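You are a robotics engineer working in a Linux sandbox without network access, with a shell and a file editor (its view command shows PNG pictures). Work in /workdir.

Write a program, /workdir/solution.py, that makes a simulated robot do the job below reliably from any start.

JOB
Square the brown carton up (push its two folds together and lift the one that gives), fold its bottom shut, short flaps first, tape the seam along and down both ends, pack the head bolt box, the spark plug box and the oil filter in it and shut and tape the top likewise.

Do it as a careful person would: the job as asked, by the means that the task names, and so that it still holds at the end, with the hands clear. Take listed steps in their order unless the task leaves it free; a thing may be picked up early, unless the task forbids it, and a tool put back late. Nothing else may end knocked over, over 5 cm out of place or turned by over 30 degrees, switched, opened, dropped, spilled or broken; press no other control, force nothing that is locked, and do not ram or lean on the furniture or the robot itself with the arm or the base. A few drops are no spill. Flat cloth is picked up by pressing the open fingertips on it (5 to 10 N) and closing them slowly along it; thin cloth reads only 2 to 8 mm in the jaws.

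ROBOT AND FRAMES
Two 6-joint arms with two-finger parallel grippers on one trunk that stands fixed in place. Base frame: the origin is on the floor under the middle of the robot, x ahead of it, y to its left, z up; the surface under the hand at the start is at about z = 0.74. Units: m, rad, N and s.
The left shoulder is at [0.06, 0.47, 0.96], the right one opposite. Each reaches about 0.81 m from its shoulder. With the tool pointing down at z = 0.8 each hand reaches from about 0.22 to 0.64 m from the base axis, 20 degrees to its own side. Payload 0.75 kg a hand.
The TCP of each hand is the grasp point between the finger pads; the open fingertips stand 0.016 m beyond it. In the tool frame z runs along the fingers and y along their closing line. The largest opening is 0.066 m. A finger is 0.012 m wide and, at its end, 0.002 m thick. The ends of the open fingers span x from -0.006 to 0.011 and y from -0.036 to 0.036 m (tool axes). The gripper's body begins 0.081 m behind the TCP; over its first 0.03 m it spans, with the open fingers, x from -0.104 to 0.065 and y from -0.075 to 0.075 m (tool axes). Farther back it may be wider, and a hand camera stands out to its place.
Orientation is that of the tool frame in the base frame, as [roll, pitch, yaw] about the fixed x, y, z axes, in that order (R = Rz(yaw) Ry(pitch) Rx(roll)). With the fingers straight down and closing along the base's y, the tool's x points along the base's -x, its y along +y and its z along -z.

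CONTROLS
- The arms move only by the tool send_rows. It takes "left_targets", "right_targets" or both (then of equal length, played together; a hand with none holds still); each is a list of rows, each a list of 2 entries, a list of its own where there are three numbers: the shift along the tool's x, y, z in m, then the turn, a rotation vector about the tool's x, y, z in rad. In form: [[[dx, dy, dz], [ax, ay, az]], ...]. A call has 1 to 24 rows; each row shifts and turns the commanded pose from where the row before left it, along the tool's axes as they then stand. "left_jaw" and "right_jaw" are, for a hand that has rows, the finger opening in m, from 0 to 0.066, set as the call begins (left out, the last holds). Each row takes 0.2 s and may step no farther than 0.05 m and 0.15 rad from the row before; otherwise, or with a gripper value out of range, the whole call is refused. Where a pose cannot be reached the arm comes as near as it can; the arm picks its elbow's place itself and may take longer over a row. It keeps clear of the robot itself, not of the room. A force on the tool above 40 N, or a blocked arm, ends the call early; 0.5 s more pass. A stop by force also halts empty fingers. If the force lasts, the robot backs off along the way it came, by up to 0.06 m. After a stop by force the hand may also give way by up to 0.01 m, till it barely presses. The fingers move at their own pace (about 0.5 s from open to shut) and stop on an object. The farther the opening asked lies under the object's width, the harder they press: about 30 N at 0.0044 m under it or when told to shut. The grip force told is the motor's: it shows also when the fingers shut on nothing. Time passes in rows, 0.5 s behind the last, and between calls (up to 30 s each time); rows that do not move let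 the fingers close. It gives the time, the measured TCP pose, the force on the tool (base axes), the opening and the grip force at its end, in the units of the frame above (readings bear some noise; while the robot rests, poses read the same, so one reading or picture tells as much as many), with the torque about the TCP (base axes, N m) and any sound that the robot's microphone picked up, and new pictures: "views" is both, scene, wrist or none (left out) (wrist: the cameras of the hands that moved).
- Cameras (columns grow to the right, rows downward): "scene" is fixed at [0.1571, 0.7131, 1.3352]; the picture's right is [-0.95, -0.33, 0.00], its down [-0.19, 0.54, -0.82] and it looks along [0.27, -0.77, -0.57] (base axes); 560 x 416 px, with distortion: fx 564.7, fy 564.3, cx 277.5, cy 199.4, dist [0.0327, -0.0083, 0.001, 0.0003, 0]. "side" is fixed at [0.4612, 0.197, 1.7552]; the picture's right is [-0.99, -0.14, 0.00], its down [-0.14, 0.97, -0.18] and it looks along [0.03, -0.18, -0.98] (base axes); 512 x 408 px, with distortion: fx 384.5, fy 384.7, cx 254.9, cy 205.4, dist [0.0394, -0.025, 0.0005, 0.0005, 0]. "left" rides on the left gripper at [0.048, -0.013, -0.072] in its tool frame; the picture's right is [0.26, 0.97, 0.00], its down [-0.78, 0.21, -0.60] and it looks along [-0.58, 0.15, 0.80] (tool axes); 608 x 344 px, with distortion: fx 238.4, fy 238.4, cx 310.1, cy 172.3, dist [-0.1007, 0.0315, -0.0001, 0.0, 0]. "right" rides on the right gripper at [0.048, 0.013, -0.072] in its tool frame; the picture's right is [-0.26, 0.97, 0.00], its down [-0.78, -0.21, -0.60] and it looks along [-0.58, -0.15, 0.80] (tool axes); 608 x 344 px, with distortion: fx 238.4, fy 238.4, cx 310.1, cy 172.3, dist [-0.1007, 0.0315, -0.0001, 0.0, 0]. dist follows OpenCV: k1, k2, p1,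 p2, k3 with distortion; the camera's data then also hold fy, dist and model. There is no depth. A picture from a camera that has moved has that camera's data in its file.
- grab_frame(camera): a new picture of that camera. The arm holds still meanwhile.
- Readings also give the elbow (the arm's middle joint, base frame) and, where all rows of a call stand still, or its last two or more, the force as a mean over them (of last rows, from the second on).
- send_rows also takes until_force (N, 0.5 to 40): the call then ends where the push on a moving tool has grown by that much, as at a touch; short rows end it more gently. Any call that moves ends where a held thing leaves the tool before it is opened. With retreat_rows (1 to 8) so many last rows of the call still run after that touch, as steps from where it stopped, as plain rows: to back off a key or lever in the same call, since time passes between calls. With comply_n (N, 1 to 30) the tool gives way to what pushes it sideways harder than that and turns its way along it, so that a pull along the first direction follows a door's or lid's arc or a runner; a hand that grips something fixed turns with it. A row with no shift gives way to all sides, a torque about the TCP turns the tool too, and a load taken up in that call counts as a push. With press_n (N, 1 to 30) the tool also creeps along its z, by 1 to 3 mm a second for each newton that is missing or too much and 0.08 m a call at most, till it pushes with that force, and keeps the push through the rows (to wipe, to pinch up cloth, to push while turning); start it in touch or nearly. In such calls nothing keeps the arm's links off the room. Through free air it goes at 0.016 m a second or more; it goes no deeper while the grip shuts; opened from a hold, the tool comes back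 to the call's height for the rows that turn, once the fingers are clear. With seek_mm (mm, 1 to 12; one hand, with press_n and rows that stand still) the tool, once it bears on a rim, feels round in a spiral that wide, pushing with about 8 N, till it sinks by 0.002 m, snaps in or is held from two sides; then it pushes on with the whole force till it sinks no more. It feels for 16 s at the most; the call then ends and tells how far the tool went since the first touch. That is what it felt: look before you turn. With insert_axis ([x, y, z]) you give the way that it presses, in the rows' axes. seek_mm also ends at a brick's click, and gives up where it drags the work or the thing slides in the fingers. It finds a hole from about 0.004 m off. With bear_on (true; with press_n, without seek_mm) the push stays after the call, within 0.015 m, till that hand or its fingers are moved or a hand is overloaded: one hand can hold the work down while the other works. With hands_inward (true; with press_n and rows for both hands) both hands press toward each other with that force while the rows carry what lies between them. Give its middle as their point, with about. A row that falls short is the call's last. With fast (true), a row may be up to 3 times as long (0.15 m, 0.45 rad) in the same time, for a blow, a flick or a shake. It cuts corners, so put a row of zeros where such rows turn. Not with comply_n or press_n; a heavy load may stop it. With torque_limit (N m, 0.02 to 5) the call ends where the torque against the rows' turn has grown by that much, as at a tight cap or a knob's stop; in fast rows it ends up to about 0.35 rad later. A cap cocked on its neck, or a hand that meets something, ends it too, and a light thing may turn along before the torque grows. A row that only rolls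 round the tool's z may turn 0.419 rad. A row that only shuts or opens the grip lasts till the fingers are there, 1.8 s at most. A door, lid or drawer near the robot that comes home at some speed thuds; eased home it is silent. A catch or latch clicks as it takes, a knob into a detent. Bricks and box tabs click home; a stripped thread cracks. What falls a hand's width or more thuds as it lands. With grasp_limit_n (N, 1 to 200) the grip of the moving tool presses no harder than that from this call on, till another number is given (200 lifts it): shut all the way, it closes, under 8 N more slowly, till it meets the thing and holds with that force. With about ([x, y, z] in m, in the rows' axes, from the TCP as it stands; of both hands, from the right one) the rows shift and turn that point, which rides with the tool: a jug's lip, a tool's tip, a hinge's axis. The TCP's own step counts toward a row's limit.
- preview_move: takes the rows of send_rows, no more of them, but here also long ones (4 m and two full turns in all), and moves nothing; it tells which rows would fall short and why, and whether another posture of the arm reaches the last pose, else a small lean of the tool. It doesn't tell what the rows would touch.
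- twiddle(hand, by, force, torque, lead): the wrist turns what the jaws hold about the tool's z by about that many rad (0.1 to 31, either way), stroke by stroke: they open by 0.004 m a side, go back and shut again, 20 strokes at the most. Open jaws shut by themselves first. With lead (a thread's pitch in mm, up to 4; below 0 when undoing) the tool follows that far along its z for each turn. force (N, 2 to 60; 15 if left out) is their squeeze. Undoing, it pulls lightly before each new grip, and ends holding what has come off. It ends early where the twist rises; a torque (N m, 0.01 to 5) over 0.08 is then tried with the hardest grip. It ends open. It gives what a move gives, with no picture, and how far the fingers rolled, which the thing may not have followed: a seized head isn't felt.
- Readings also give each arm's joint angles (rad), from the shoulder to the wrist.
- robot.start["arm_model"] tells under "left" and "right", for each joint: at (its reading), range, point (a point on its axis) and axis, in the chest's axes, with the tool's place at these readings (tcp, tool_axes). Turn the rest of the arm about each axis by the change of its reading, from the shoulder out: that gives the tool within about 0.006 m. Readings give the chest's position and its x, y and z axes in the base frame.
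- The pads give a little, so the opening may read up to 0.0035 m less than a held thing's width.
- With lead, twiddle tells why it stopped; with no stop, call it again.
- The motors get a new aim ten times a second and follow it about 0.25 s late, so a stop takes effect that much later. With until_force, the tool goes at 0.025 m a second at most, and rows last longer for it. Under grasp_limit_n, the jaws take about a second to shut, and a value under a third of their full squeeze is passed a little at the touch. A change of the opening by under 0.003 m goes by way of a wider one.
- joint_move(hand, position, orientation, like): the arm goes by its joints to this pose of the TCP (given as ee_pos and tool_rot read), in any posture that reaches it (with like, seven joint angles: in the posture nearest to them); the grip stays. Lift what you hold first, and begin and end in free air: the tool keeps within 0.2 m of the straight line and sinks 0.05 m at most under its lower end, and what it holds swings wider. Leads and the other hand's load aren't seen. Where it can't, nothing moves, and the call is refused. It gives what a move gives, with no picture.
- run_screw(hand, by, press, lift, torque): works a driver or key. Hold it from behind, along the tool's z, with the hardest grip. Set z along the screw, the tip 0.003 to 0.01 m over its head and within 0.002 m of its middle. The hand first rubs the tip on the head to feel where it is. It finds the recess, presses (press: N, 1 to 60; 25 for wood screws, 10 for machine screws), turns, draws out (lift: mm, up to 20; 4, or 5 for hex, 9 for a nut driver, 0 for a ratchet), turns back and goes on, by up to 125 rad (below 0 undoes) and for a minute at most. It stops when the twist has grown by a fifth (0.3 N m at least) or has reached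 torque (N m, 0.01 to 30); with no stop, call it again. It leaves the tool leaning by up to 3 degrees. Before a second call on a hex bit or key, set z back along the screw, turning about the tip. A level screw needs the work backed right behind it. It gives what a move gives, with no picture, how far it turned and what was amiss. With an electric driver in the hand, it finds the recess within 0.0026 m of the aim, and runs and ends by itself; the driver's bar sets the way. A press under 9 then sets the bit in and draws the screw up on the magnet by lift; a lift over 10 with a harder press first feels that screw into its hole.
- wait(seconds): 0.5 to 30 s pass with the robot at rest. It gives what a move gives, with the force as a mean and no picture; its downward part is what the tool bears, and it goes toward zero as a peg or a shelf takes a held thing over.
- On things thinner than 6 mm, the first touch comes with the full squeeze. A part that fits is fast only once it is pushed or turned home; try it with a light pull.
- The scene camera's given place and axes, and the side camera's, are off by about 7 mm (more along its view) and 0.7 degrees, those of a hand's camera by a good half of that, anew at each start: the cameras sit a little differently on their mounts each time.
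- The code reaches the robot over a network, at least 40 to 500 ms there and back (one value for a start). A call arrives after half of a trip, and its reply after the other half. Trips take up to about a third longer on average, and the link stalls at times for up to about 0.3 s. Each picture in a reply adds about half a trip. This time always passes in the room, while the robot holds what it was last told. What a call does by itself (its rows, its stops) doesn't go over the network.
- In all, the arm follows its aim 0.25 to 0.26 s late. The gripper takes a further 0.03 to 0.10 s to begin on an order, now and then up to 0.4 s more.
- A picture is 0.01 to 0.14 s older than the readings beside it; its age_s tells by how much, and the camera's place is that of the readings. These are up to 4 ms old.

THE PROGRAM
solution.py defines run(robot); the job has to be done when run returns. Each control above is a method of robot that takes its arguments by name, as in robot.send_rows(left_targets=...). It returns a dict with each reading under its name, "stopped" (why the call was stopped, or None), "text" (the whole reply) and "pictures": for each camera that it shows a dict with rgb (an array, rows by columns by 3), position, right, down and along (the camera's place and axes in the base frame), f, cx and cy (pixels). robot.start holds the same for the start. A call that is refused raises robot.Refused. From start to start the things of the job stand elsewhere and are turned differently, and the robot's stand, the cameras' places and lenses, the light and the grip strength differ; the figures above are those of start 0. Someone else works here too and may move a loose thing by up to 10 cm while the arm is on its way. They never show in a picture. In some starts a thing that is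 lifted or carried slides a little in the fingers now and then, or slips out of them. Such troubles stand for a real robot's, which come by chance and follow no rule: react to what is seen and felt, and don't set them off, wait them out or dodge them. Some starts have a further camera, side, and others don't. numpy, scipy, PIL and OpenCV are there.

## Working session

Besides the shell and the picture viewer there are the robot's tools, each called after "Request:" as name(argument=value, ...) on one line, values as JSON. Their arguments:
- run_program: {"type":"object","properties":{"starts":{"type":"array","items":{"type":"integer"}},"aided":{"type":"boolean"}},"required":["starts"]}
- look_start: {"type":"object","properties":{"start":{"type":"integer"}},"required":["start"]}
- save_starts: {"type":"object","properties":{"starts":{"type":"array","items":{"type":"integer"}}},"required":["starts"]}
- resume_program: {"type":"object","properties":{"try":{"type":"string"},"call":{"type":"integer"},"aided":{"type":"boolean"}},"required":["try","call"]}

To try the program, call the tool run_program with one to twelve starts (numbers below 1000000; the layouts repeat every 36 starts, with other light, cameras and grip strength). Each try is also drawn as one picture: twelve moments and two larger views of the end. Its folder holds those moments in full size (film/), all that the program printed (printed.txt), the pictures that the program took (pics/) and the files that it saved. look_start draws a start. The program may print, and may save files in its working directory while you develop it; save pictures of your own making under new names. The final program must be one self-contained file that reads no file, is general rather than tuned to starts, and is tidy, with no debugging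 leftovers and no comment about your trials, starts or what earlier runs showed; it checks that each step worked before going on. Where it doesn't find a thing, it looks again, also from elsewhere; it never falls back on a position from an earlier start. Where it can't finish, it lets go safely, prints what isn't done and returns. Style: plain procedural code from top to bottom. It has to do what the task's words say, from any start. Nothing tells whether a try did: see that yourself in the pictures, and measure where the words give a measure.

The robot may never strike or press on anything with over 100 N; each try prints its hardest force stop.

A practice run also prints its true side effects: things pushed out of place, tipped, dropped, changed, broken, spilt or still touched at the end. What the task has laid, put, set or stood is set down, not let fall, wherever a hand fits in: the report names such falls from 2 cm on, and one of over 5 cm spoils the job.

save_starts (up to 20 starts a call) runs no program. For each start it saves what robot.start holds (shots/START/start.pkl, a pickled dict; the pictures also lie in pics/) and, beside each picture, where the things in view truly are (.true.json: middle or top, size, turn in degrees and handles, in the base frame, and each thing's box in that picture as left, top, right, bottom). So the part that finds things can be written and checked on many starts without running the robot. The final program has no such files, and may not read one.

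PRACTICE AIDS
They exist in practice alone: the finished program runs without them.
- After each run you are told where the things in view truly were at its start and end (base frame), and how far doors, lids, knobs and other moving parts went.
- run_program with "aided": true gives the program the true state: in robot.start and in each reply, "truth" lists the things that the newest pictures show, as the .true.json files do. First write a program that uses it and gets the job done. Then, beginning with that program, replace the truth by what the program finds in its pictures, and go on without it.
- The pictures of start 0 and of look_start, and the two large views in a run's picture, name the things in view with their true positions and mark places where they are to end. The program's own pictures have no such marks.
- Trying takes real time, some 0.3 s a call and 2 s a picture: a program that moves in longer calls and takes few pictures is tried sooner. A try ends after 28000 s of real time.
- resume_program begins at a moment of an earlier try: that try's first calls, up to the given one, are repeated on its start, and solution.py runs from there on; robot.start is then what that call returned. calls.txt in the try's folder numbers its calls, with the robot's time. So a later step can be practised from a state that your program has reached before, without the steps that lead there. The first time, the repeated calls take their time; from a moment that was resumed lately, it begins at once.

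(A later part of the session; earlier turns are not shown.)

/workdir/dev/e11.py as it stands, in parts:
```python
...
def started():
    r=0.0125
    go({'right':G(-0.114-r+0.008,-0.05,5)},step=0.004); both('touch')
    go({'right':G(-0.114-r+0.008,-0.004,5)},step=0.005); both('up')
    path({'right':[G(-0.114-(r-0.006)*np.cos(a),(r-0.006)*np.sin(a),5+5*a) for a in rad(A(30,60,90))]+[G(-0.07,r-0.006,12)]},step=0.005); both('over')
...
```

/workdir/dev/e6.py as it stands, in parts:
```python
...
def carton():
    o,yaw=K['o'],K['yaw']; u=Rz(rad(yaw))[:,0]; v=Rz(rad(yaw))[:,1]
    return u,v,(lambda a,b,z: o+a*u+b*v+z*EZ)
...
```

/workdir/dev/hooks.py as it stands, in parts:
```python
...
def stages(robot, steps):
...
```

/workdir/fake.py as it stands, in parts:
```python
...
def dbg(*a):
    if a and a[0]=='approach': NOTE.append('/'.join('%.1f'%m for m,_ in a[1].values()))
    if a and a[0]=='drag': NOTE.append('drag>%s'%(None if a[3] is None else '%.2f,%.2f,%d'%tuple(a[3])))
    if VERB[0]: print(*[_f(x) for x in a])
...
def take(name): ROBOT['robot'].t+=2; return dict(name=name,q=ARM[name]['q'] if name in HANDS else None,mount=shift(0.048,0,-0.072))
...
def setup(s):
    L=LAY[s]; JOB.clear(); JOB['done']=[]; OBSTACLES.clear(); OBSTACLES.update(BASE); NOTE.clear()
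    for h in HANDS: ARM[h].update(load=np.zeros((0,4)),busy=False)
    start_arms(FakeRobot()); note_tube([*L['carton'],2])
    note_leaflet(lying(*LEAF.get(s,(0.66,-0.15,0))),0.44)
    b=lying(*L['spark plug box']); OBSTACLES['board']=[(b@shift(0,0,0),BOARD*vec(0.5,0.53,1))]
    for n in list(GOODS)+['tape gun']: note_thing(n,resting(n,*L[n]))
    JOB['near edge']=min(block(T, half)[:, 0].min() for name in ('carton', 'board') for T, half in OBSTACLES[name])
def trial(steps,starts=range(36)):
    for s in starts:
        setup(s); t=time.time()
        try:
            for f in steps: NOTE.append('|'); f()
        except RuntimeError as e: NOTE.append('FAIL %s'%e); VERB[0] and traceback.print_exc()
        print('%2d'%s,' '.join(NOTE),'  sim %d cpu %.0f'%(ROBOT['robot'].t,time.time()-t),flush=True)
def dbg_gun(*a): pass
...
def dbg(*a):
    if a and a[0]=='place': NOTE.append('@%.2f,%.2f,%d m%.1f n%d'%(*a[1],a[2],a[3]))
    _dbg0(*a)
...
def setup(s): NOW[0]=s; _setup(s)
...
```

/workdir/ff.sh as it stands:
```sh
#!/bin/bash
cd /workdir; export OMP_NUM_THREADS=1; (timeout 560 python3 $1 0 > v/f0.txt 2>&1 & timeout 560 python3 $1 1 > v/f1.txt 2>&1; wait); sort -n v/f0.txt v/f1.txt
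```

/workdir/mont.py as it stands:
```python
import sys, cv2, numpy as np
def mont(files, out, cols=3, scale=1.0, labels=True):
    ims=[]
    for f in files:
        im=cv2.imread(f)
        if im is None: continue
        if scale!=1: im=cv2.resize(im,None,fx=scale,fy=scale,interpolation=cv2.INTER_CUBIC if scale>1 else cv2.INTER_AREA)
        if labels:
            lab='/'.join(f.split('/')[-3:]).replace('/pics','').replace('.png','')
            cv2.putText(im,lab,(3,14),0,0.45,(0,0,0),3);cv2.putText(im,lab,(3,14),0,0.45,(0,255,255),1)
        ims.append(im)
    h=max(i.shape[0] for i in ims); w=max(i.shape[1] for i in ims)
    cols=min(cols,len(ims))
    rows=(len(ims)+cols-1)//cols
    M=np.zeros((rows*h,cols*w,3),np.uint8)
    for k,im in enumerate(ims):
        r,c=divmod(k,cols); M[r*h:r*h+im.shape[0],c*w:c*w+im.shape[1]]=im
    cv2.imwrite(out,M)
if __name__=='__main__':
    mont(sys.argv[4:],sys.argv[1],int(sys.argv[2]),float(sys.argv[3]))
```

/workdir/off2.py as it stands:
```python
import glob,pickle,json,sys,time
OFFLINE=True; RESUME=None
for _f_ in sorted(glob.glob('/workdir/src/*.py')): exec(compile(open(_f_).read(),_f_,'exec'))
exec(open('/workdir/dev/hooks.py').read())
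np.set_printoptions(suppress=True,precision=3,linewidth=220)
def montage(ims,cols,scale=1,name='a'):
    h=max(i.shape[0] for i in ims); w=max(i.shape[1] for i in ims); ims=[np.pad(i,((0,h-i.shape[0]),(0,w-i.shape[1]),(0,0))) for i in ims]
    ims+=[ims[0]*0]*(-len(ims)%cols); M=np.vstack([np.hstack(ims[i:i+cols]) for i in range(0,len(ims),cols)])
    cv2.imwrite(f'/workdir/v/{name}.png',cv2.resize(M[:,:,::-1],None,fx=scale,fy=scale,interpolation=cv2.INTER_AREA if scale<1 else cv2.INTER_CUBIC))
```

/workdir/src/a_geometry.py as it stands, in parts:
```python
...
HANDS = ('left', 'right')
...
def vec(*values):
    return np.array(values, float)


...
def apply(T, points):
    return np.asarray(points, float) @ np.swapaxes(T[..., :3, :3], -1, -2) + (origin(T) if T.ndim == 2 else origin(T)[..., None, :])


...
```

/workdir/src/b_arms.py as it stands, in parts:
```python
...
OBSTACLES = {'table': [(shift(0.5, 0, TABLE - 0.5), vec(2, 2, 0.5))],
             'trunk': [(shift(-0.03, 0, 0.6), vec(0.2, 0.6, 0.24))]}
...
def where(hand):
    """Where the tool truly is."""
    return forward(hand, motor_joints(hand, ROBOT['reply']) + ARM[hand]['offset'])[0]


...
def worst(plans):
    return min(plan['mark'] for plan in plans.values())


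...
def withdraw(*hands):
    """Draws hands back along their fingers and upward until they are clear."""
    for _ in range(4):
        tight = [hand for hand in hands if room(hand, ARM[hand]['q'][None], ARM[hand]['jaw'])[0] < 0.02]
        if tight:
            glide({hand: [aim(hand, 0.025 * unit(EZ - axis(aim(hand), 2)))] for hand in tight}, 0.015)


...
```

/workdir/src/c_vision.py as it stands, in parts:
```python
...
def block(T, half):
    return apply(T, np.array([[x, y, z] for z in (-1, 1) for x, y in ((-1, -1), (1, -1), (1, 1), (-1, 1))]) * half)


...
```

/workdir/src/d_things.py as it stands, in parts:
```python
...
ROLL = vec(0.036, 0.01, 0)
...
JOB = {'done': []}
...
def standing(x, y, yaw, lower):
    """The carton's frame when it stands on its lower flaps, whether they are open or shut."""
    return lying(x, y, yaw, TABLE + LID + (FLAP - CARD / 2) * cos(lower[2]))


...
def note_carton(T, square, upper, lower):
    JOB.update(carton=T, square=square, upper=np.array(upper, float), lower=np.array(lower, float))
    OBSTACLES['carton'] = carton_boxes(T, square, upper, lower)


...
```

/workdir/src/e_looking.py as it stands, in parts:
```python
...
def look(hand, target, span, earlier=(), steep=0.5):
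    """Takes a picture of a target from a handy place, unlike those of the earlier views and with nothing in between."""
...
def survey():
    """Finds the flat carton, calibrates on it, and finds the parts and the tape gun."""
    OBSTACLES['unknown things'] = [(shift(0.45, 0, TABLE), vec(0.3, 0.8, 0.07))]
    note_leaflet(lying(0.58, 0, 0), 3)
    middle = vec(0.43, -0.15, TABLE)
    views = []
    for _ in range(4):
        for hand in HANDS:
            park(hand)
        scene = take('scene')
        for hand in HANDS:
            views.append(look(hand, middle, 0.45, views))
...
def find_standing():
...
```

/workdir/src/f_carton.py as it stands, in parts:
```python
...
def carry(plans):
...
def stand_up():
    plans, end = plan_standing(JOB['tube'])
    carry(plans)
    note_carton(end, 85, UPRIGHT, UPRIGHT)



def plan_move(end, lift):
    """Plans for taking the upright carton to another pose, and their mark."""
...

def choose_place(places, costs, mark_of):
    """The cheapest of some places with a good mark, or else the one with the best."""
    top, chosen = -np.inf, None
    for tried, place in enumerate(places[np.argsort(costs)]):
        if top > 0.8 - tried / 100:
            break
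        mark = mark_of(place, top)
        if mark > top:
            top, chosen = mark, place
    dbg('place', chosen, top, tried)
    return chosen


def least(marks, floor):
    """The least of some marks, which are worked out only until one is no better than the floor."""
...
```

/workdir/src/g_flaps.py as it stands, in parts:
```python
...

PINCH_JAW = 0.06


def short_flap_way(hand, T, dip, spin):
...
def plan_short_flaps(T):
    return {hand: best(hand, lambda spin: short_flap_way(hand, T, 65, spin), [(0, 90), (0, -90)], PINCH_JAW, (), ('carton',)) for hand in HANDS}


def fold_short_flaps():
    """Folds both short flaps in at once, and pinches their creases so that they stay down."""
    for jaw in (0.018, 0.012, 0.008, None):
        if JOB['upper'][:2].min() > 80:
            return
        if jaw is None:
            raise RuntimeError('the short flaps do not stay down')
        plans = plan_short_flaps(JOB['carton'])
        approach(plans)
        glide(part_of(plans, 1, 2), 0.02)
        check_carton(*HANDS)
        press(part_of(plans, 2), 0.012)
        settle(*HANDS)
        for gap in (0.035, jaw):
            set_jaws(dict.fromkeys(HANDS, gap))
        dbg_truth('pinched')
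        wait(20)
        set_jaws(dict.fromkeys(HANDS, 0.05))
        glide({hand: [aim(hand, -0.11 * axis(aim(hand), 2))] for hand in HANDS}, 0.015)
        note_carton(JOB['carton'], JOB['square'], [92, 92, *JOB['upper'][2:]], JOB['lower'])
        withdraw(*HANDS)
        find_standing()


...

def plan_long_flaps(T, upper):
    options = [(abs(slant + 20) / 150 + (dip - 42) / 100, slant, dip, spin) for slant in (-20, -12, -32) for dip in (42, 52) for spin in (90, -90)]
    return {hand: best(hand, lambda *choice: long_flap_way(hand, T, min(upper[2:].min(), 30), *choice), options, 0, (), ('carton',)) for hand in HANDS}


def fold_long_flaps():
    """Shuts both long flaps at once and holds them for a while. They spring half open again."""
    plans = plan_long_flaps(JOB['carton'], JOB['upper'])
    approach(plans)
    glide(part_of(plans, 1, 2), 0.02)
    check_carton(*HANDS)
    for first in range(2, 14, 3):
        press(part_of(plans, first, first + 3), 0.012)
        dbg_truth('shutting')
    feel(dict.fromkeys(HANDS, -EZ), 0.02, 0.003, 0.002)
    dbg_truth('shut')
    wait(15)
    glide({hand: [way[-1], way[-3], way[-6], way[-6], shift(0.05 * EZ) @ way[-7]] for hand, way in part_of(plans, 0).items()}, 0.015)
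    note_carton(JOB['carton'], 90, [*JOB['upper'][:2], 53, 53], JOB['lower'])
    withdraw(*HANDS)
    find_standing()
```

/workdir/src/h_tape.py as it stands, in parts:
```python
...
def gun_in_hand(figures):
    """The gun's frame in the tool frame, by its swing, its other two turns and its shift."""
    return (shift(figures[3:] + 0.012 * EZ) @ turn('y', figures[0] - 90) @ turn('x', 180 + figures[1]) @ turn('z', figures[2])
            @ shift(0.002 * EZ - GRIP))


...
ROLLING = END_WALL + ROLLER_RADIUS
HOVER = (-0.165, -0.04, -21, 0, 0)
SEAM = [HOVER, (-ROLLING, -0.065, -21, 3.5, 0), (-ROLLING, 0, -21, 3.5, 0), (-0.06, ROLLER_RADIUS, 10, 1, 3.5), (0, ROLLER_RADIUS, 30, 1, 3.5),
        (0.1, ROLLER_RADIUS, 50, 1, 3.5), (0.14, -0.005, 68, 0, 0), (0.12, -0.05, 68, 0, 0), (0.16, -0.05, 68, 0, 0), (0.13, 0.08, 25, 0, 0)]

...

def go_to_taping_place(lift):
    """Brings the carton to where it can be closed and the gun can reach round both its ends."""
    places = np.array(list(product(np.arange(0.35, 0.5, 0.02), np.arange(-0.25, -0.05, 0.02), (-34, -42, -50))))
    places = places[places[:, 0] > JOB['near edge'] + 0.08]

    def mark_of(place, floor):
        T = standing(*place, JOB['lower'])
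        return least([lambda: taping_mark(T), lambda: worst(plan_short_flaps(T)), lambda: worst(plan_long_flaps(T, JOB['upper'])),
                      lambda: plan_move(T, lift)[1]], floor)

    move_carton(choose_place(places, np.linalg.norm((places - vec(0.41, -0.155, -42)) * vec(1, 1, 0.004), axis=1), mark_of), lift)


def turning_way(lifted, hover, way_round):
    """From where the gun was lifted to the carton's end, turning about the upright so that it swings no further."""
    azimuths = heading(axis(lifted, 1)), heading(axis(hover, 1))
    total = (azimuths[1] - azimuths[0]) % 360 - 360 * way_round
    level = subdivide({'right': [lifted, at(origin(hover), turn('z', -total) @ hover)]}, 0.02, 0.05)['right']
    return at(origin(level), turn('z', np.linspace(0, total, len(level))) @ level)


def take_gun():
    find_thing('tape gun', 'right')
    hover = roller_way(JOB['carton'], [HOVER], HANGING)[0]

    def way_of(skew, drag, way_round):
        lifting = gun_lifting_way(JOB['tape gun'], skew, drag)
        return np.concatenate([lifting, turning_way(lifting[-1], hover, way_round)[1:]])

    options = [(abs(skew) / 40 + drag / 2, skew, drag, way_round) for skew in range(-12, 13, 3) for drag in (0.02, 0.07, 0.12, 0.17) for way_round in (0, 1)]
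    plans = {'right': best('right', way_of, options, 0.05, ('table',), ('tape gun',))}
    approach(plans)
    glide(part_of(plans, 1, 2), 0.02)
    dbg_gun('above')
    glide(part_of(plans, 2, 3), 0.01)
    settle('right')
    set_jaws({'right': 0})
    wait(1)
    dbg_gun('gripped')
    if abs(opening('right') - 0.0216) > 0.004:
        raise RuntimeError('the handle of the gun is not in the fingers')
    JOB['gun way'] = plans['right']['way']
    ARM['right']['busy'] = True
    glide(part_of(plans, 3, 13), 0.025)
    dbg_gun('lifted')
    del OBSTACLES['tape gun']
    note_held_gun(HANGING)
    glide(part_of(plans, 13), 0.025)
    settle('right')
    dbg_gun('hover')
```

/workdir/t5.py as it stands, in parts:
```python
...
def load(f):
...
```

```bash
cd /workdir; python3 - <<'EOF'
p='src/f_carton.py'; s=open(p).read()
a=s.index('def choose_place')
s=s[:a]+'''def least(marks, T, floor):
    """The least of the marks for a pose of the carton. They are worked out only until one is no better than the floor."""
    lowest = np.inf
    for mark in marks:
        if lowest > floor:
            lowest = min(lowest, mark(T))
    return lowest


def bring_carton(marks, wish):
    """Takes the carton to a place near the wished one with good marks for what comes next, unless it stands in one."""
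    lift = 0 if 'packing' in JOB else 0.012
    places = np.array(list(product(np.arange(0.33, 0.5, 0.02), np.arange(-0.29, 0, 0.02), range(-98, -30, 8))))
    places = places[places[:, 0] > JOB['near edge'] + 0.06]
    places = places[np.argsort(np.linalg.norm((places - wish) * vec(1, 1, 0.004), axis=1))]
    for _ in range(3):
        top, chosen = least(marks, JOB['carton'], -1) + 0.2, None
        for tried, place in enumerate(places):
            if top > max(0.6 if chosen is None else 0.9 - tried / 150, 0.25):
                break
            mark = least(marks + [lambda T: plan_move(T, lift)[1]], standing(*place, JOB['lower']), top)
            if mark > top:
                top, chosen = mark, place
        if chosen is None:
            return
        dbg('place', chosen, top, tried)
        end = standing(*chosen, JOB['lower'])
        carry(plan_move(end, lift)[0])
        note_carton(end, JOB['square'], JOB['upper'], JOB['lower'])
        withdraw(*HANDS)
        find_standing()

'''
open(p,'w').write(s)
p='src/h_tape.py'; s=open(p).read()
a=s.index('def go_to_taping_place'); b=s.index('def turning_way')
s=s[:a]+s[b:]
s=s.replace("HOVER = (-0.165, -0.04, -21, 0, 0)","HOVER = (-0.165, -0.04, -12, 0, 0)").replace("-0.065, -21,","-0.065, -12,").replace("0, -21, 3.5","0, -12, 3.5").replace(" 68, 0, 0)"," 58, 0, 0)").replace("ROLLER_RADIUS, 50,","ROLLER_RADIUS, 45,")
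s=s.replace("def take_gun():\n","def take_gun():\n    bring_carton([taping_mark], TAPING_PLACE)\n")
open(p,'w').write(s)
p='src/g_flaps.py'; s=open(p).read()
s=s.replace("PINCH_JAW = 0.06\n","PINCH_JAW = 0.06\nTAPING_PLACE = vec(0.39, -0.18, -42)\n")
s=s.replace("""        plans = plan_short_flaps(JOB['carton'])
""","""        bring_carton([lambda T: worst(plan_short_flaps(T)), lambda T: worst(plan_long_flaps(T))], TAPING_PLACE)
        plans = plan_short_flaps(JOB['carton'])
""")
s=s.replace("def plan_long_flaps(T, upper):","def plan_long_flaps(T):").replace("min(upper[2:].min(), 30)","min(*JOB['upper'][2:], 30)").replace("    plans = plan_long_flaps(JOB['carton'], JOB['upper'])","    bring_carton([lambda T: worst(plan_long_flaps(T))], TAPING_PLACE)\n    plans = plan_long_flaps(JOB['carton'])")
open(p,'w').write(s)
EOF
cat > f3.py <<'EOF'
exec(open('/workdir/fake.py').read())
trial([skip_to_standing,lambda:NOTE.append('%.2f'%JOB['near edge']),fold_short_flaps,fold_long_flaps,take_gun],range(int(sys.argv[1]),36,2))
EOF
./ff.sh f3.py | cut -c1-140
```

```text
 0 | | 0.27 | @0.39,-0.17,-42 m1.0 n2 1.0/1.0 1.0/1.0 | 1.0/1.0 | 0.9   sim 150 cpu 1
 1 | | 0.26 | @0.39,-0.17,-42 m1.0 n2 1.0/1.0 1.0/1.0 | 1.0/1.0 | 1.0   sim 151 cpu 1
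 2 | | 0.25 | @0.39,-0.17,-42 m1.0 n2 1.0/1.0 1.0/1.0 | 1.0/1.0 | 0.5   sim 152 cpu 1
 3 | | 0.25 | @0.39,-0.17,-42 m1.0 n2 1.0/1.0 1.0/1.0 | 1.0/1.0 | 0.4   sim 157 cpu 1
 4 | | 0.32 | @0.39,-0.17,-42 m1.0 n2 1.0/1.0 1.0/1.0 | 1.0/1.0 | 0.8   sim 156 cpu 1
 5 | | 0.39 | @0.45,-0.07,-58 m0.5 n148 1.0/1.0 1.0/0.5 | 0.8/1.0 | @0.45,-0.19,-42 m-0.9 n404 1.0/-0.9 FAIL it is out of reach or hemmed in
 6 | | 0.24 | @0.39,-0.17,-42 m1.0 n2 1.0/1.0 1.0/1.0 | 1.0/1.0 | 1.0   sim 152 cpu 1
 7 | | 0.31 | @0.39,-0.17,-42 m1.0 n2 1.0/1.0 1.0/1.0 | 1.0/1.0 | 1.0   sim 157 cpu 1
 8 | | 0.18 | @0.39,-0.17,-42 m1.0 n2 1.0/1.0 1.0/1.0 | 1.0/1.0 | 0.8   sim 160 cpu 1
 9 | | 0.33 | @0.41,-0.15,-50 m0.8 n14 1.0/1.0 1.0/1.0 | 0.8/1.0 | @0.41,-0.19,-42 m0.9 n1 1.0/1.0 0.6   sim 189 cpu 1
10 | | 0.25 | @0.39,-0.17,-42 m1.0 n2 1.0/1.0 1.0/1.0 | 1.0/1.0 | 1.0   sim 159 cpu 1
11 | | 0.30 | @0.39,-0.17,-42 m1.0 n2 1.0/1.0 1.0/1.0 | 1.0/1.0 | 1.0   sim 157 cpu 1
12 | | 0.26 | @0.39,-0.17,-42 m1.0 n2 1.0/1.0 1.0/1.0 | 1.0/1.0 | 1.0   sim 159 cpu 1
13 | | 0.27 | @0.39,-0.17,-42 m1.0 n2 1.0/1.0 1.0/1.0 | 1.0/1.0 | 0.7   sim 156 cpu 1
14 | | 0.34 | @0.41,-0.15,-50 m0.8 n14 1.0/1.0 1.0/1.0 | 0.8/1.0 | @0.41,-0.19,-42 m0.9 n1 1.0/1.0 1.0   sim 181 cpu 1
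15 | | 0.28 | @0.39,-0.17,-42 m1.0 n2 1.0/1.0 1.0/1.0 | 1.0/1.0 | 1.0   sim 157 cpu 1
16 | | 0.32 | @0.39,-0.17,-42 m1.0 n2 1.0/1.0 1.0/1.0 | 1.0/1.0 | 0.9   sim 158 cpu 1
17 | | 0.29 | @0.39,-0.17,-42 m1.0 n2 1.0/1.0 1.0/1.0 | 1.0/1.0 | 1.0   sim 158 cpu 1
18 | | 0.24 | @0.39,-0.17,-42 m1.0 n2 1.0/1.0 1.0/1.0 | 1.0/1.0 | 1.0   sim 156 cpu 1
19 | | 0.25 | @0.39,-0.17,-42 m1.0 n2 1.0/1.0 1.0/1.0 | 1.0/1.0 | 1.0   sim 151 cpu 1
20 | | 0.26 | @0.39,-0.17,-42 m1.0 n2 1.0/1.0 1.0/1.0 | 1.0/1.0 | 1.0   sim 156 cpu 1
21 | | 0.30 | @0.39,-0.17,-42 m1.0 n2 1.0/1.0 1.0/1.0 | 1.0/1.0 | 1.0   sim 159 cpu 1
22 | | 0.26 | @0.39,-0.17,-42 m1.0 n2 1.0/1.0 1.0/1.0 | 1.0/1.0 | 1.0   sim 149 cpu 1
23 | | 0.29 | @0.37,-0.19,-42 m1.0 n3 1.0/1.0 1.0/1.0 | 1.0/1.0 | 0.8   sim 158 cpu 1
24 | | 0.29 | @0.39,-0.17,-42 m1.0 n2 1.0/1.0 1.0/1.0 | 1.0/1.0 | 0.8   sim 151 cpu 1
25 | | 0.28 | @0.39,-0.17,-42 m1.0 n2 1.0/1.0 1.0/1.0 | 1.0/1.0 | 1.0   sim 156 cpu 1
26 | | 0.24 | @0.39,-0.17,-42 m1.0 n2 1.0/1.0 1.0/1.0 | 1.0/1.0 | 1.0   sim 157 cpu 1
27 | | 0.29 | @0.39,-0.17,-42 m1.0 n2 1.0/1.0 1.0/1.0 | 1.0/1.0 | 0.9   sim 157 cpu 1
28 | | 0.28 | @0.39,-0.17,-42 m1.0 n2 1.0/1.0 1.0/1.0 | 1.0/1.0 | 0.5   sim 157 cpu 1
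29 | | 0.26 | @0.39,-0.17,-42 m1.0 n2 1.0/1.0 1.0/1.0 | 1.0/1.0 | 0.6   sim 150 cpu 1
30 | | 0.30 | @0.39,-0.17,-42 m1.0 n2 1.0/1.0 1.0/1.0 | 1.0/1.0 | 1.0   sim 155 cpu 1
31 | | 0.29 | @0.39,-0.17,-42 m1.0 n2 1.0/1.0 1.0/1.0 | 1.0/1.0 | 0.9   sim 154 cpu 1
32 | | 0.23 | @0.39,-0.17,-42 m1.0 n2 1.0/1.0 1.0/1.0 | 1.0/1.0 | 1.0   sim 152 cpu 1
33 | | 0.33 | @0.41,-0.15,-50 m0.8 n14 1.0/1.0 1.0/1.0 | 0.8/1.0 | @0.41,-0.19,-42 m0.9 n1 1.0/1.0 0.8   sim 190 cpu 1
34 | | 0.17 | @0.37,-0.19,-42 m1.0 n3 1.0/1.0 1.0/1.0 | 1.0/1.0 | 1.0   sim 156 cpu 1
35 | | 0.26 | @0.39,-0.17,-42 m1.0 n2 1.0/1.0 1.0/1.0 | 1.0/1.0 | 0.4   sim 154 cpu 1
```

```bash
cd /workdir; cat > t9.py <<'EOF'
exec(open('/workdir/fake.py').read())
for s in (5,9,14,33,4,16,7,0,34):
    setup(s); st=pickle.load(open('/workdir/shots/%d/start.pkl'%s,'rb'))
    print(s,[round(min(block(T, half)[:, 0].min() for T, half in OBSTACLES[n]),3) for n in ('carton','board','tape gun')],st['left_ee_pos'],st['right_ee_pos'])
EOF
python3 t9.py; ls shots/5/pics; python3 mont.py v/a.png 3 0.8 shots/5/pics/*side.png shots/5/pics/*scene.png shots/5/pics/*right.png
```

```text
5 [np.float64(0.387), np.float64(0.535), np.float64(0.351)] [0.4196, 0.764, 0.9936] [0.3294, -0.13, 1.0121]
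9 [np.float64(0.333), np.float64(0.513), np.float64(0.423)] [0.3374, 0.7035, 0.9931] [0.3259, -0.1365, 1.0416]
14 [np.float64(0.339), np.float64(0.405), np.float64(0.275)] [0.3368, 0.1109, 1.0363] [0.3728, -0.1886, 0.9821]
33 [np.float64(0.332), np.float64(0.376), np.float64(0.414)] [0.3169, 0.1579, 1.0783] [0.3185, -0.1544, 1.0304]
4 [np.float64(0.322), np.float64(0.392), np.float64(0.322)] [0.3366, 0.1107, 1.0425] [0.3029, -0.1838, 1.0762]
16 [np.float64(0.318), np.float64(0.35), np.float64(0.343)] [0.3589, 0.2159, 1.0662] [0.2804, -0.0744, 1.0592]
7 [np.float64(0.313), np.float64(0.324), np.float64(0.303)] [0.3847, 0.2212, 0.9984] [0.2687, -0.1094, 1.0741]
0 [np.float64(0.265), np.float64(0.306), np.float64(0.293)] [0.3416, 0.2415, 1.0018] [0.2757, -0.0899, 1.058]
34 [np.float64(0.169), np.float64(0.261), np.float64(0.278)] [0.4198, 0.2742, 1.0399] [0.3327, -0.121, 0.9993]
000_left.json
000_left.png
000_left.true.json
000_right.json
000_right.png
000_right.true.json
000_scene.json
000_scene.png
000_scene.true.json
000_side.json
000_side.png
000_side.true.json
```

View /workdir/v/a.png

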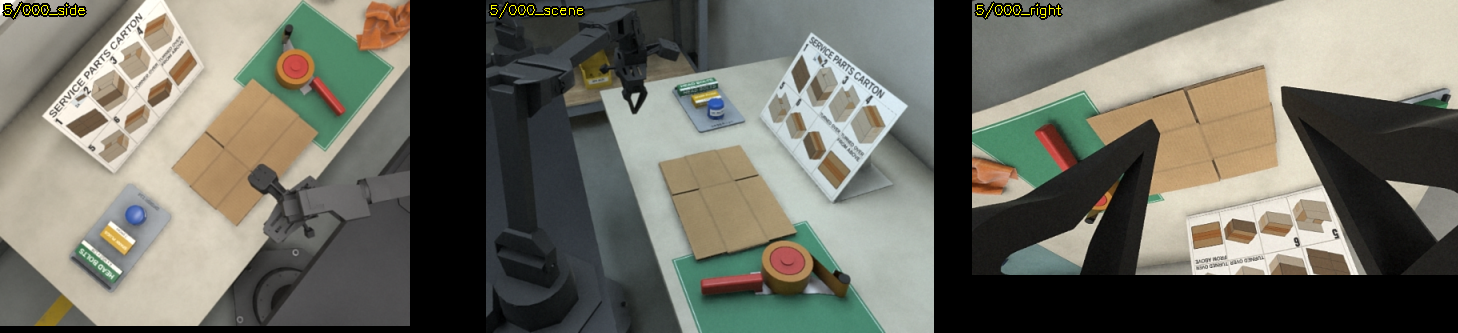

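```bash
cd /workdir; sed -i "s/for name in ('carton', 'board') for T, half/for name in ('carton', 'board', 'tape gun') for T, half/" src/e_looking.py fake.py; sed -i "s/JOB\['near edge'\] + 0.06\]/JOB['near edge'] + 0.055]/" src/f_carton.py
cat > dev/r1.py <<'EOF'
def gunviews():
    views=[]
    for k in range(2):
        G=where('right')@gun_in_hand(JOB['held']); views.append(look('left',apply(G,ROLL),0.3,views,steep=0.1))
    take('scene'); take('right'); dbg_gun('seen')
def run(robot): stages(robot,[('survey',survey),('square',square_up),('stand',lambda:(stand_up(),withdraw(*HANDS),find_standing())),('shorts',fold_short_flaps),('longs',fold_long_flaps),('gun',take_gun),('gunviews',gunviews)])
EOF
./mk2.py r1
```

```text
(no output)
```

Request:
run_program(starts=[0,21,34], aided=true)

```text
start 0: the program ran to its end; ended at 194 s after 97 calls; force stops 1, the hardest at 40 N; side effects: parts carton right is still touched; parts carton back is still touched; picture: runs/062_start0/film.png
truly, at the start (base frame, m): brown carton middle [0.434, -0.055, 0.742], turned -100.0 degrees; head bolt box middle [0.543, 0.262, 0.763], turned -105.0 degrees; brown carton inside top [0.39, -0.047, 0.818], turned -100.0 degrees; spark plug box middle [0.465, 0.282, 0.761], turned -105.0 degrees; oil filter middle [0.389, 0.302, 0.775], turned -105.0 degrees; order board middle [0.46, 0.283, 0.749], turned -105.0 degrees; brown carton back bottom flap middle [0.321, -0.187, 0.751], turned to 0.0 degrees (shut 90.0, open 0.0); brown carton front bottom flap middle [0.346, -0.039, 0.742], turned to 0.0 degrees (shut 90.0, open 0.0); brown carton left bottom flap middle [0.356, -0.005, 0.748], turned to 0.0 degrees (shut 90.0, open 0.0); brown carton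 back wall middle [0.408, -0.202, 0.751], turned to 178.0 degrees (shut 90.0, open 0.0); brown carton left wall middle [0.44, -0.02, 0.748], turned to 2.0 degrees (shut 90.0, open 0.0); brown carton back top flap middle [0.496, -0.217, 0.751], turned to 0.0 degrees (shut 90.0, open 0.0); brown carton left top flap middle [0.524, -0.035, 0.748], turned to 0.0 degrees (shut 90.0, open 0.0); brown carton front top flap middle [0.521, -0.07, 0.742], turned to 0.0 degrees (shut 90.0, open 0.0)
truly, at the end (base frame, m): brown carton middle [0.444, -0.063, 0.742], turned -100.0 degrees; head bolt box middle [0.543, 0.262, 0.763], turned -105.0 degrees; brown carton inside top [0.4, -0.055, 0.818], turned -100.0 degrees; spark plug box middle [0.465, 0.282, 0.761], turned -105.0 degrees; oil filter middle [0.389, 0.302, 0.775], turned -105.0 degrees; brown carton back wall middle [0.463, 0.042, 0.851], turned to 45.0 degrees (shut 90.0, open 0.0); brown carton right wall middle [0.434, -0.12, 0.798], turned to 135.0 degrees (shut 90.0, open 0.0); brown carton back top flap middle [0.55, 0.026, 0.851], turned to 0.0 degrees (shut 90.0, open 0.0); brown carton back bottom flap middle [0.375, 0.057, 0.851], turned to 0.0 degrees (shut 90.0, open 0.0); brown carton left wall middle [0.473, 0.099, 0.795], turned to 135.0 degrees (shut 90.0, open 0.0); brown carton right top flap middle [0.517, -0.135, 0.798], turned to 0.0 degrees (shut 90.0, open 0.0); brown carton right bottom flap middle [0.35, -0.105, 0.798], turned to -0.0 degrees (shut 90.0, open 0.0); brown carton left bottom flap middle [0.39, 0.114, 0.795], turned to 0.0 degrees (shut 90.0, open 0.0); brown carton front top flap middle [0.532, -0.079, 0.742], turned to 0.1 degrees (shut 90.0, open 0.0); brown carton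 front bottom flap middle [0.357, -0.047, 0.742], turned to 0.2 degrees (shut 90.0, open 0.0); brown carton left top flap middle [0.557, 0.084, 0.795], turned to 0.0 degrees (shut 90.0, open 0.0)
truly, parts that move: brown carton back bottom flap turns from 90 (shut) to 0 (open) degrees: 0 at the start, 0 to 0 on the way, 0 at the end; brown carton front bottom flap turns from 90 (shut) to 0 (open) degrees: 0 at the start, 0 to 0.2 on the way, 0.2 at the end; brown carton left bottom flap turns from 90 (shut) to 0 (open) degrees: 0 at the start, 0 to 0 on the way, 0 at the end; brown carton back wall turns from 90 (shut) to 0 (open) degrees: 178 at the start, 45 to 178 on the way, 45 at the end; brown carton left wall turns from 90 (shut) to 0 (open) degrees: 2 at the start, 2 to 135 on the way, 135 at the end; brown carton back top flap turns from 90 (shut) to 0 (open) degrees: 0 at the start, 0 to 0 on the way, 0 at the end; brown carton left top flap turns from 90 (shut) to 0 (open) degrees: 0 at the start, 0 to 0 on the way, 0 at the end; brown carton front top flap turns from 90 (shut) to 0 (open) degrees: 0 at the start, 0 to 0.1 on the way, 0.1 at the end
06, in send
    raise RuntimeError('a move was cut short: %s' % (reply['stopped'] or 'out of reach'))
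RuntimeError: a move was cut short: stopped in row 13 (right hand): the force on the tool passed its limit at 40 N (the readings are from after the stop); the commanded pose is now the measured one

start 21: the program ran to its end; ended at 266 s after 110 calls; force stops 1, the hardest at 40 N; side effects: parts carton is still touched; parts carton back is still touched; picture: runs/062_start21/film.png
truly, at the start (base frame, m): brown carton middle [0.465, -0.21, 0.742], turned -98.0 degrees; head bolt box middle [0.413, 0.058, 0.763], turned 78.0 degrees; brown carton inside top [0.421, -0.204, 0.818], turned -98.0 degrees; spark plug box middle [0.491, 0.042, 0.761], turned 78.0 degrees; oil filter middle [0.568, 0.026, 0.775], turned 78.0 degrees; order board middle [0.496, 0.041, 0.749], turned 78.0 degrees; brown carton left bottom flap middle [0.385, -0.164, 0.748], turned to 0.0 degrees (shut 90.0, open 0.0); brown carton front bottom flap middle [0.377, -0.198, 0.742], turned to 0.0 degrees (shut 90.0, open 0.0); brown carton back bottom flap middle [0.357, -0.347, 0.751], turned to 0.0 degrees (shut 90.0, open 0.0); brown carton left wall middle [0.47, -0.175, 0.748], turned to 2.0 degrees (shut 90.0, open 0.0); brown carton back wall middle [0.445, -0.358, 0.751], turned to 178.0 degrees (shut 90.0, open 0.0); brown carton right bottom flap middle [0.356, -0.382, 0.744], turned to -0.0 degrees (shut 90.0, open 0.0); brown carton right wall middle [0.44, -0.393, 0.744], turned to 2.0 degrees (shut 90.0, open 0.0); brown carton left top flap middle [0.554, -0.186, 0.748], turned to 0.0 degrees (shut 90.0, open 0.0); brown carton front top flap middle [0.553, -0.222, 0.742], turned to 0.0 degrees (shut 90.0, open 0.0); brown carton back top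 flap middle [0.533, -0.37, 0.751], turned to 0.0 degrees (shut 90.0, open 0.0)
truly, at the end (base frame, m): brown carton middle [0.366, -0.179, 0.742], turned -93.0 degrees; head bolt box middle [0.413, 0.058, 0.763], turned 78.0 degrees; brown carton inside top [0.321, -0.177, 0.819], turned -93.0 degrees; spark plug box middle [0.491, 0.042, 0.761], turned 78.0 degrees; oil filter middle [0.568, 0.026, 0.775], turned 78.0 degrees; brown carton right wall middle [0.356, -0.364, 0.745], turned to 2.3 degrees (shut 90.0, open 0.0); brown carton left wall middle [0.368, -0.144, 0.749], turned to 2.3 degrees (shut 90.0, open 0.0); brown carton back wall middle [0.358, -0.329, 0.752], turned to 177.7 degrees (shut 90.0, open 0.0); brown carton right top flap middle [0.44, -0.369, 0.745], turned to -0.0 degrees (shut 90.0, open 0.0); brown carton right bottom flap middle [0.271, -0.359, 0.745], turned to -0.0 degrees (shut 90.0, open 0.0); brown carton left bottom flap middle [0.283, -0.139, 0.748], turned to 0.4 degrees (shut 90.0, open 0.0); brown carton left top flap middle [0.453, -0.149, 0.749], turned to 0.0 degrees (shut 90.0, open 0.0); brown carton back top flap middle [0.446, -0.334, 0.752], turned to 0.0 degrees (shut 90.0, open 0.0); brown carton back bottom flap middle [0.269, -0.324, 0.752], turned to 0.0 degrees (shut 90.0, open 0.0); brown carton front bottom flap middle [0.277, -0.174, 0.742], turned to 0.0 degrees (shut 90.0, open 0.0); brown carton front top flap middle [0.455, -0.184, 0.742], turned to 0.0 degrees (shut 90.0, open 0.0)
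truly, parts that move: brown carton left bottom flap turns from 90 (shut) to 0 (open) degrees: 0 at the start, 0 to 0.4 on the way, 0.4 at the end; brown carton front bottom flap turns from 90 (shut) to 0 (open) degrees: 0 at the start, 0 to 0 on the way, 0 at the end; brown carton back bottom flap turns from 90 (shut) to 0 (open) degrees: 0 at the start, 0 to 0 on the way, 0 at the end; brown carton left wall turns from 90 (shut) to 0 (open) degrees: 2 at the start, 2 to 2.3 on the way, 2.3 at the end; brown carton back wall turns from 90 (shut) to 0 (open) degrees: 178 at the start, 177.7 to 178 on the way, 177.7 at the end; brown carton right bottom flap turns from 90 (shut) to 0 (open) degrees: -0 at the start, -0 to -0 on the way, -0 at the end; brown carton right wall turns from 90 (shut) to 0 (open) degrees: 2 at the start, 2 to 2.3 on the way, 2.3 at the end; brown carton left top flap turns from 90 (shut) to 0 (open) degrees: 0 at the start, 0 to 0 on the way, 0 at the end
 306, in send
    raise RuntimeError('a move was cut short: %s' % (reply['stopped'] or 'out of reach'))
RuntimeError: a move was cut short: stopped in row 6 (left hand): the force on the tool passed its limit at 40 N (the readings are from after the stop); the commanded pose is now the measured one

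start 34: the program ran to its end; ended at 195 s after 105 calls; force stops 1, the hardest at 40 N; side effects: parts carton is still touched; parts carton right is still touched; parts carton back is still touched; picture: runs/062_start34/film.png
truly, at the start (base frame, m): brown carton middle [0.404, -0.112, 0.742], turned -119.0 degrees; head bolt box middle [0.36, 0.18, 0.763], turned 158.0 degrees; brown carton inside top [0.365, -0.09, 0.818], turned -119.0 degrees; spark plug box middle [0.389, 0.254, 0.761], turned 158.0 degrees; oil filter middle [0.418, 0.328, 0.775], turned 159.0 degrees; brown carton front bottom flap middle [0.326, -0.069, 0.742], turned to 0.0 degrees (shut 90.0, open 0.0); brown carton left bottom flap middle [0.346, -0.04, 0.748], turned to 0.0 degrees (shut 90.0, open 0.0); brown carton left wall middle [0.421, -0.081, 0.748], turned to 2.0 degrees (shut 90.0, open 0.0); brown carton back bottom flap middle [0.254, -0.201, 0.751], turned to 0.0 degrees (shut 90.0, open 0.0); brown carton back wall middle [0.332, -0.243, 0.751], turned to 178.0 degrees (shut 90.0, open 0.0); brown carton left top flap middle [0.495, -0.122, 0.748], turned to 0.0 degrees (shut 90.0, open 0.0); order board middle [0.391, 0.259, 0.749], turned 159.0 degrees; brown carton front top flap middle [0.482, -0.154, 0.742], turned to 0.0 degrees (shut 90.0, open 0.0); brown carton back top flap middle [0.41, -0.286, 0.751], turned to 0.0 degrees (shut 90.0, open 0.0); leaflet middle [0.694, -0.026, 0.873], turned -105.0 degrees
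truly, at the end (base frame, m): brown carton middle [0.384, -0.081, 0.743], turned -86.0 degrees; head bolt box middle [0.36, 0.18, 0.763], turned 158.0 degrees; brown carton inside top [0.339, -0.083, 0.819], turned -86.0 degrees; spark plug box middle [0.389, 0.254, 0.761], turned 158.0 degrees; oil filter middle [0.418, 0.328, 0.775], turned 159.0 degrees; brown carton left wall middle [0.381, -0.045, 0.754], turned to 5.8 degrees (shut 90.0, open 0.0); brown carton back wall middle [0.394, -0.23, 0.763], turned to 174.2 degrees (shut 90.0, open 0.0); brown carton left top flap middle [0.466, -0.04, 0.754], turned to 0.0 degrees (shut 90.0, open 0.0); brown carton left bottom flap middle [0.297, -0.051, 0.754], turned to 0.4 degrees (shut 90.0, open 0.0); brown carton back top flap middle [0.483, -0.224, 0.763], turned to 0.0 degrees (shut 90.0, open 0.0); brown carton back bottom flap middle [0.305, -0.236, 0.763], turned to 0.0 degrees (shut 90.0, open 0.0); brown carton front top flap middle [0.472, -0.075, 0.743], turned to 0.0 degrees (shut 90.0, open 0.0); brown carton front bottom flap middle [0.295, -0.087, 0.743], turned to 0.1 degrees (shut 90.0, open 0.0); red tape gun middle [0.428, -0.511, 0.769], turned 8.0 degrees; order board middle [0.391, 0.259, 0.749], turned 159.0 degrees; leaflet middle [0.694, -0.026, 0.873], turned -105.0 degrees
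truly, parts that move: brown carton front bottom flap turns from 90 (shut) to 0 (open) degrees: 0 at the start, 0 to 0.1 on the way, 0.1 at the end; brown carton left bottom flap turns from 90 (shut) to 0 (open) degrees: 0 at the start, 0 to 0.4 on the way, 0.4 at the end; brown carton left wall turns from 90 (shut) to 0 (open) degrees: 2 at the start, 2 to 5.8 on the way, 5.8 at the end; brown carton back bottom flap turns from 90 (shut) to 0 (open) degrees: 0 at the start, 0 to 0 on the way, 0 at the end; brown carton back wall turns from 90 (shut) to 0 (open) degrees: 178 at the start, 174.2 to 178 on the way, 174.2 at the end; brown carton left top flap turns from 90 (shut) to 0 (open) degrees: 0 at the start, 0 to 0 on the way, 0 at the end; brown carton front top flap turns from 90 (shut) to 0 (open) degrees: 0 at the start, 0 to 0 on the way, 0 at the end; brown carton back top flap turns from 90 (shut) to 0 (open) degrees: 0 at the start, 0 to 0 on the way, 0 at the end
306, in send
    raise RuntimeError('a move was cut short: %s' % (reply['stopped'] or 'out of reach'))
RuntimeError: a move was cut short: stopped in row 10 (left hand): the force on the tool passed its limit at 40 N (the readings are from after the stop); the commanded pose is now the measured one
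```

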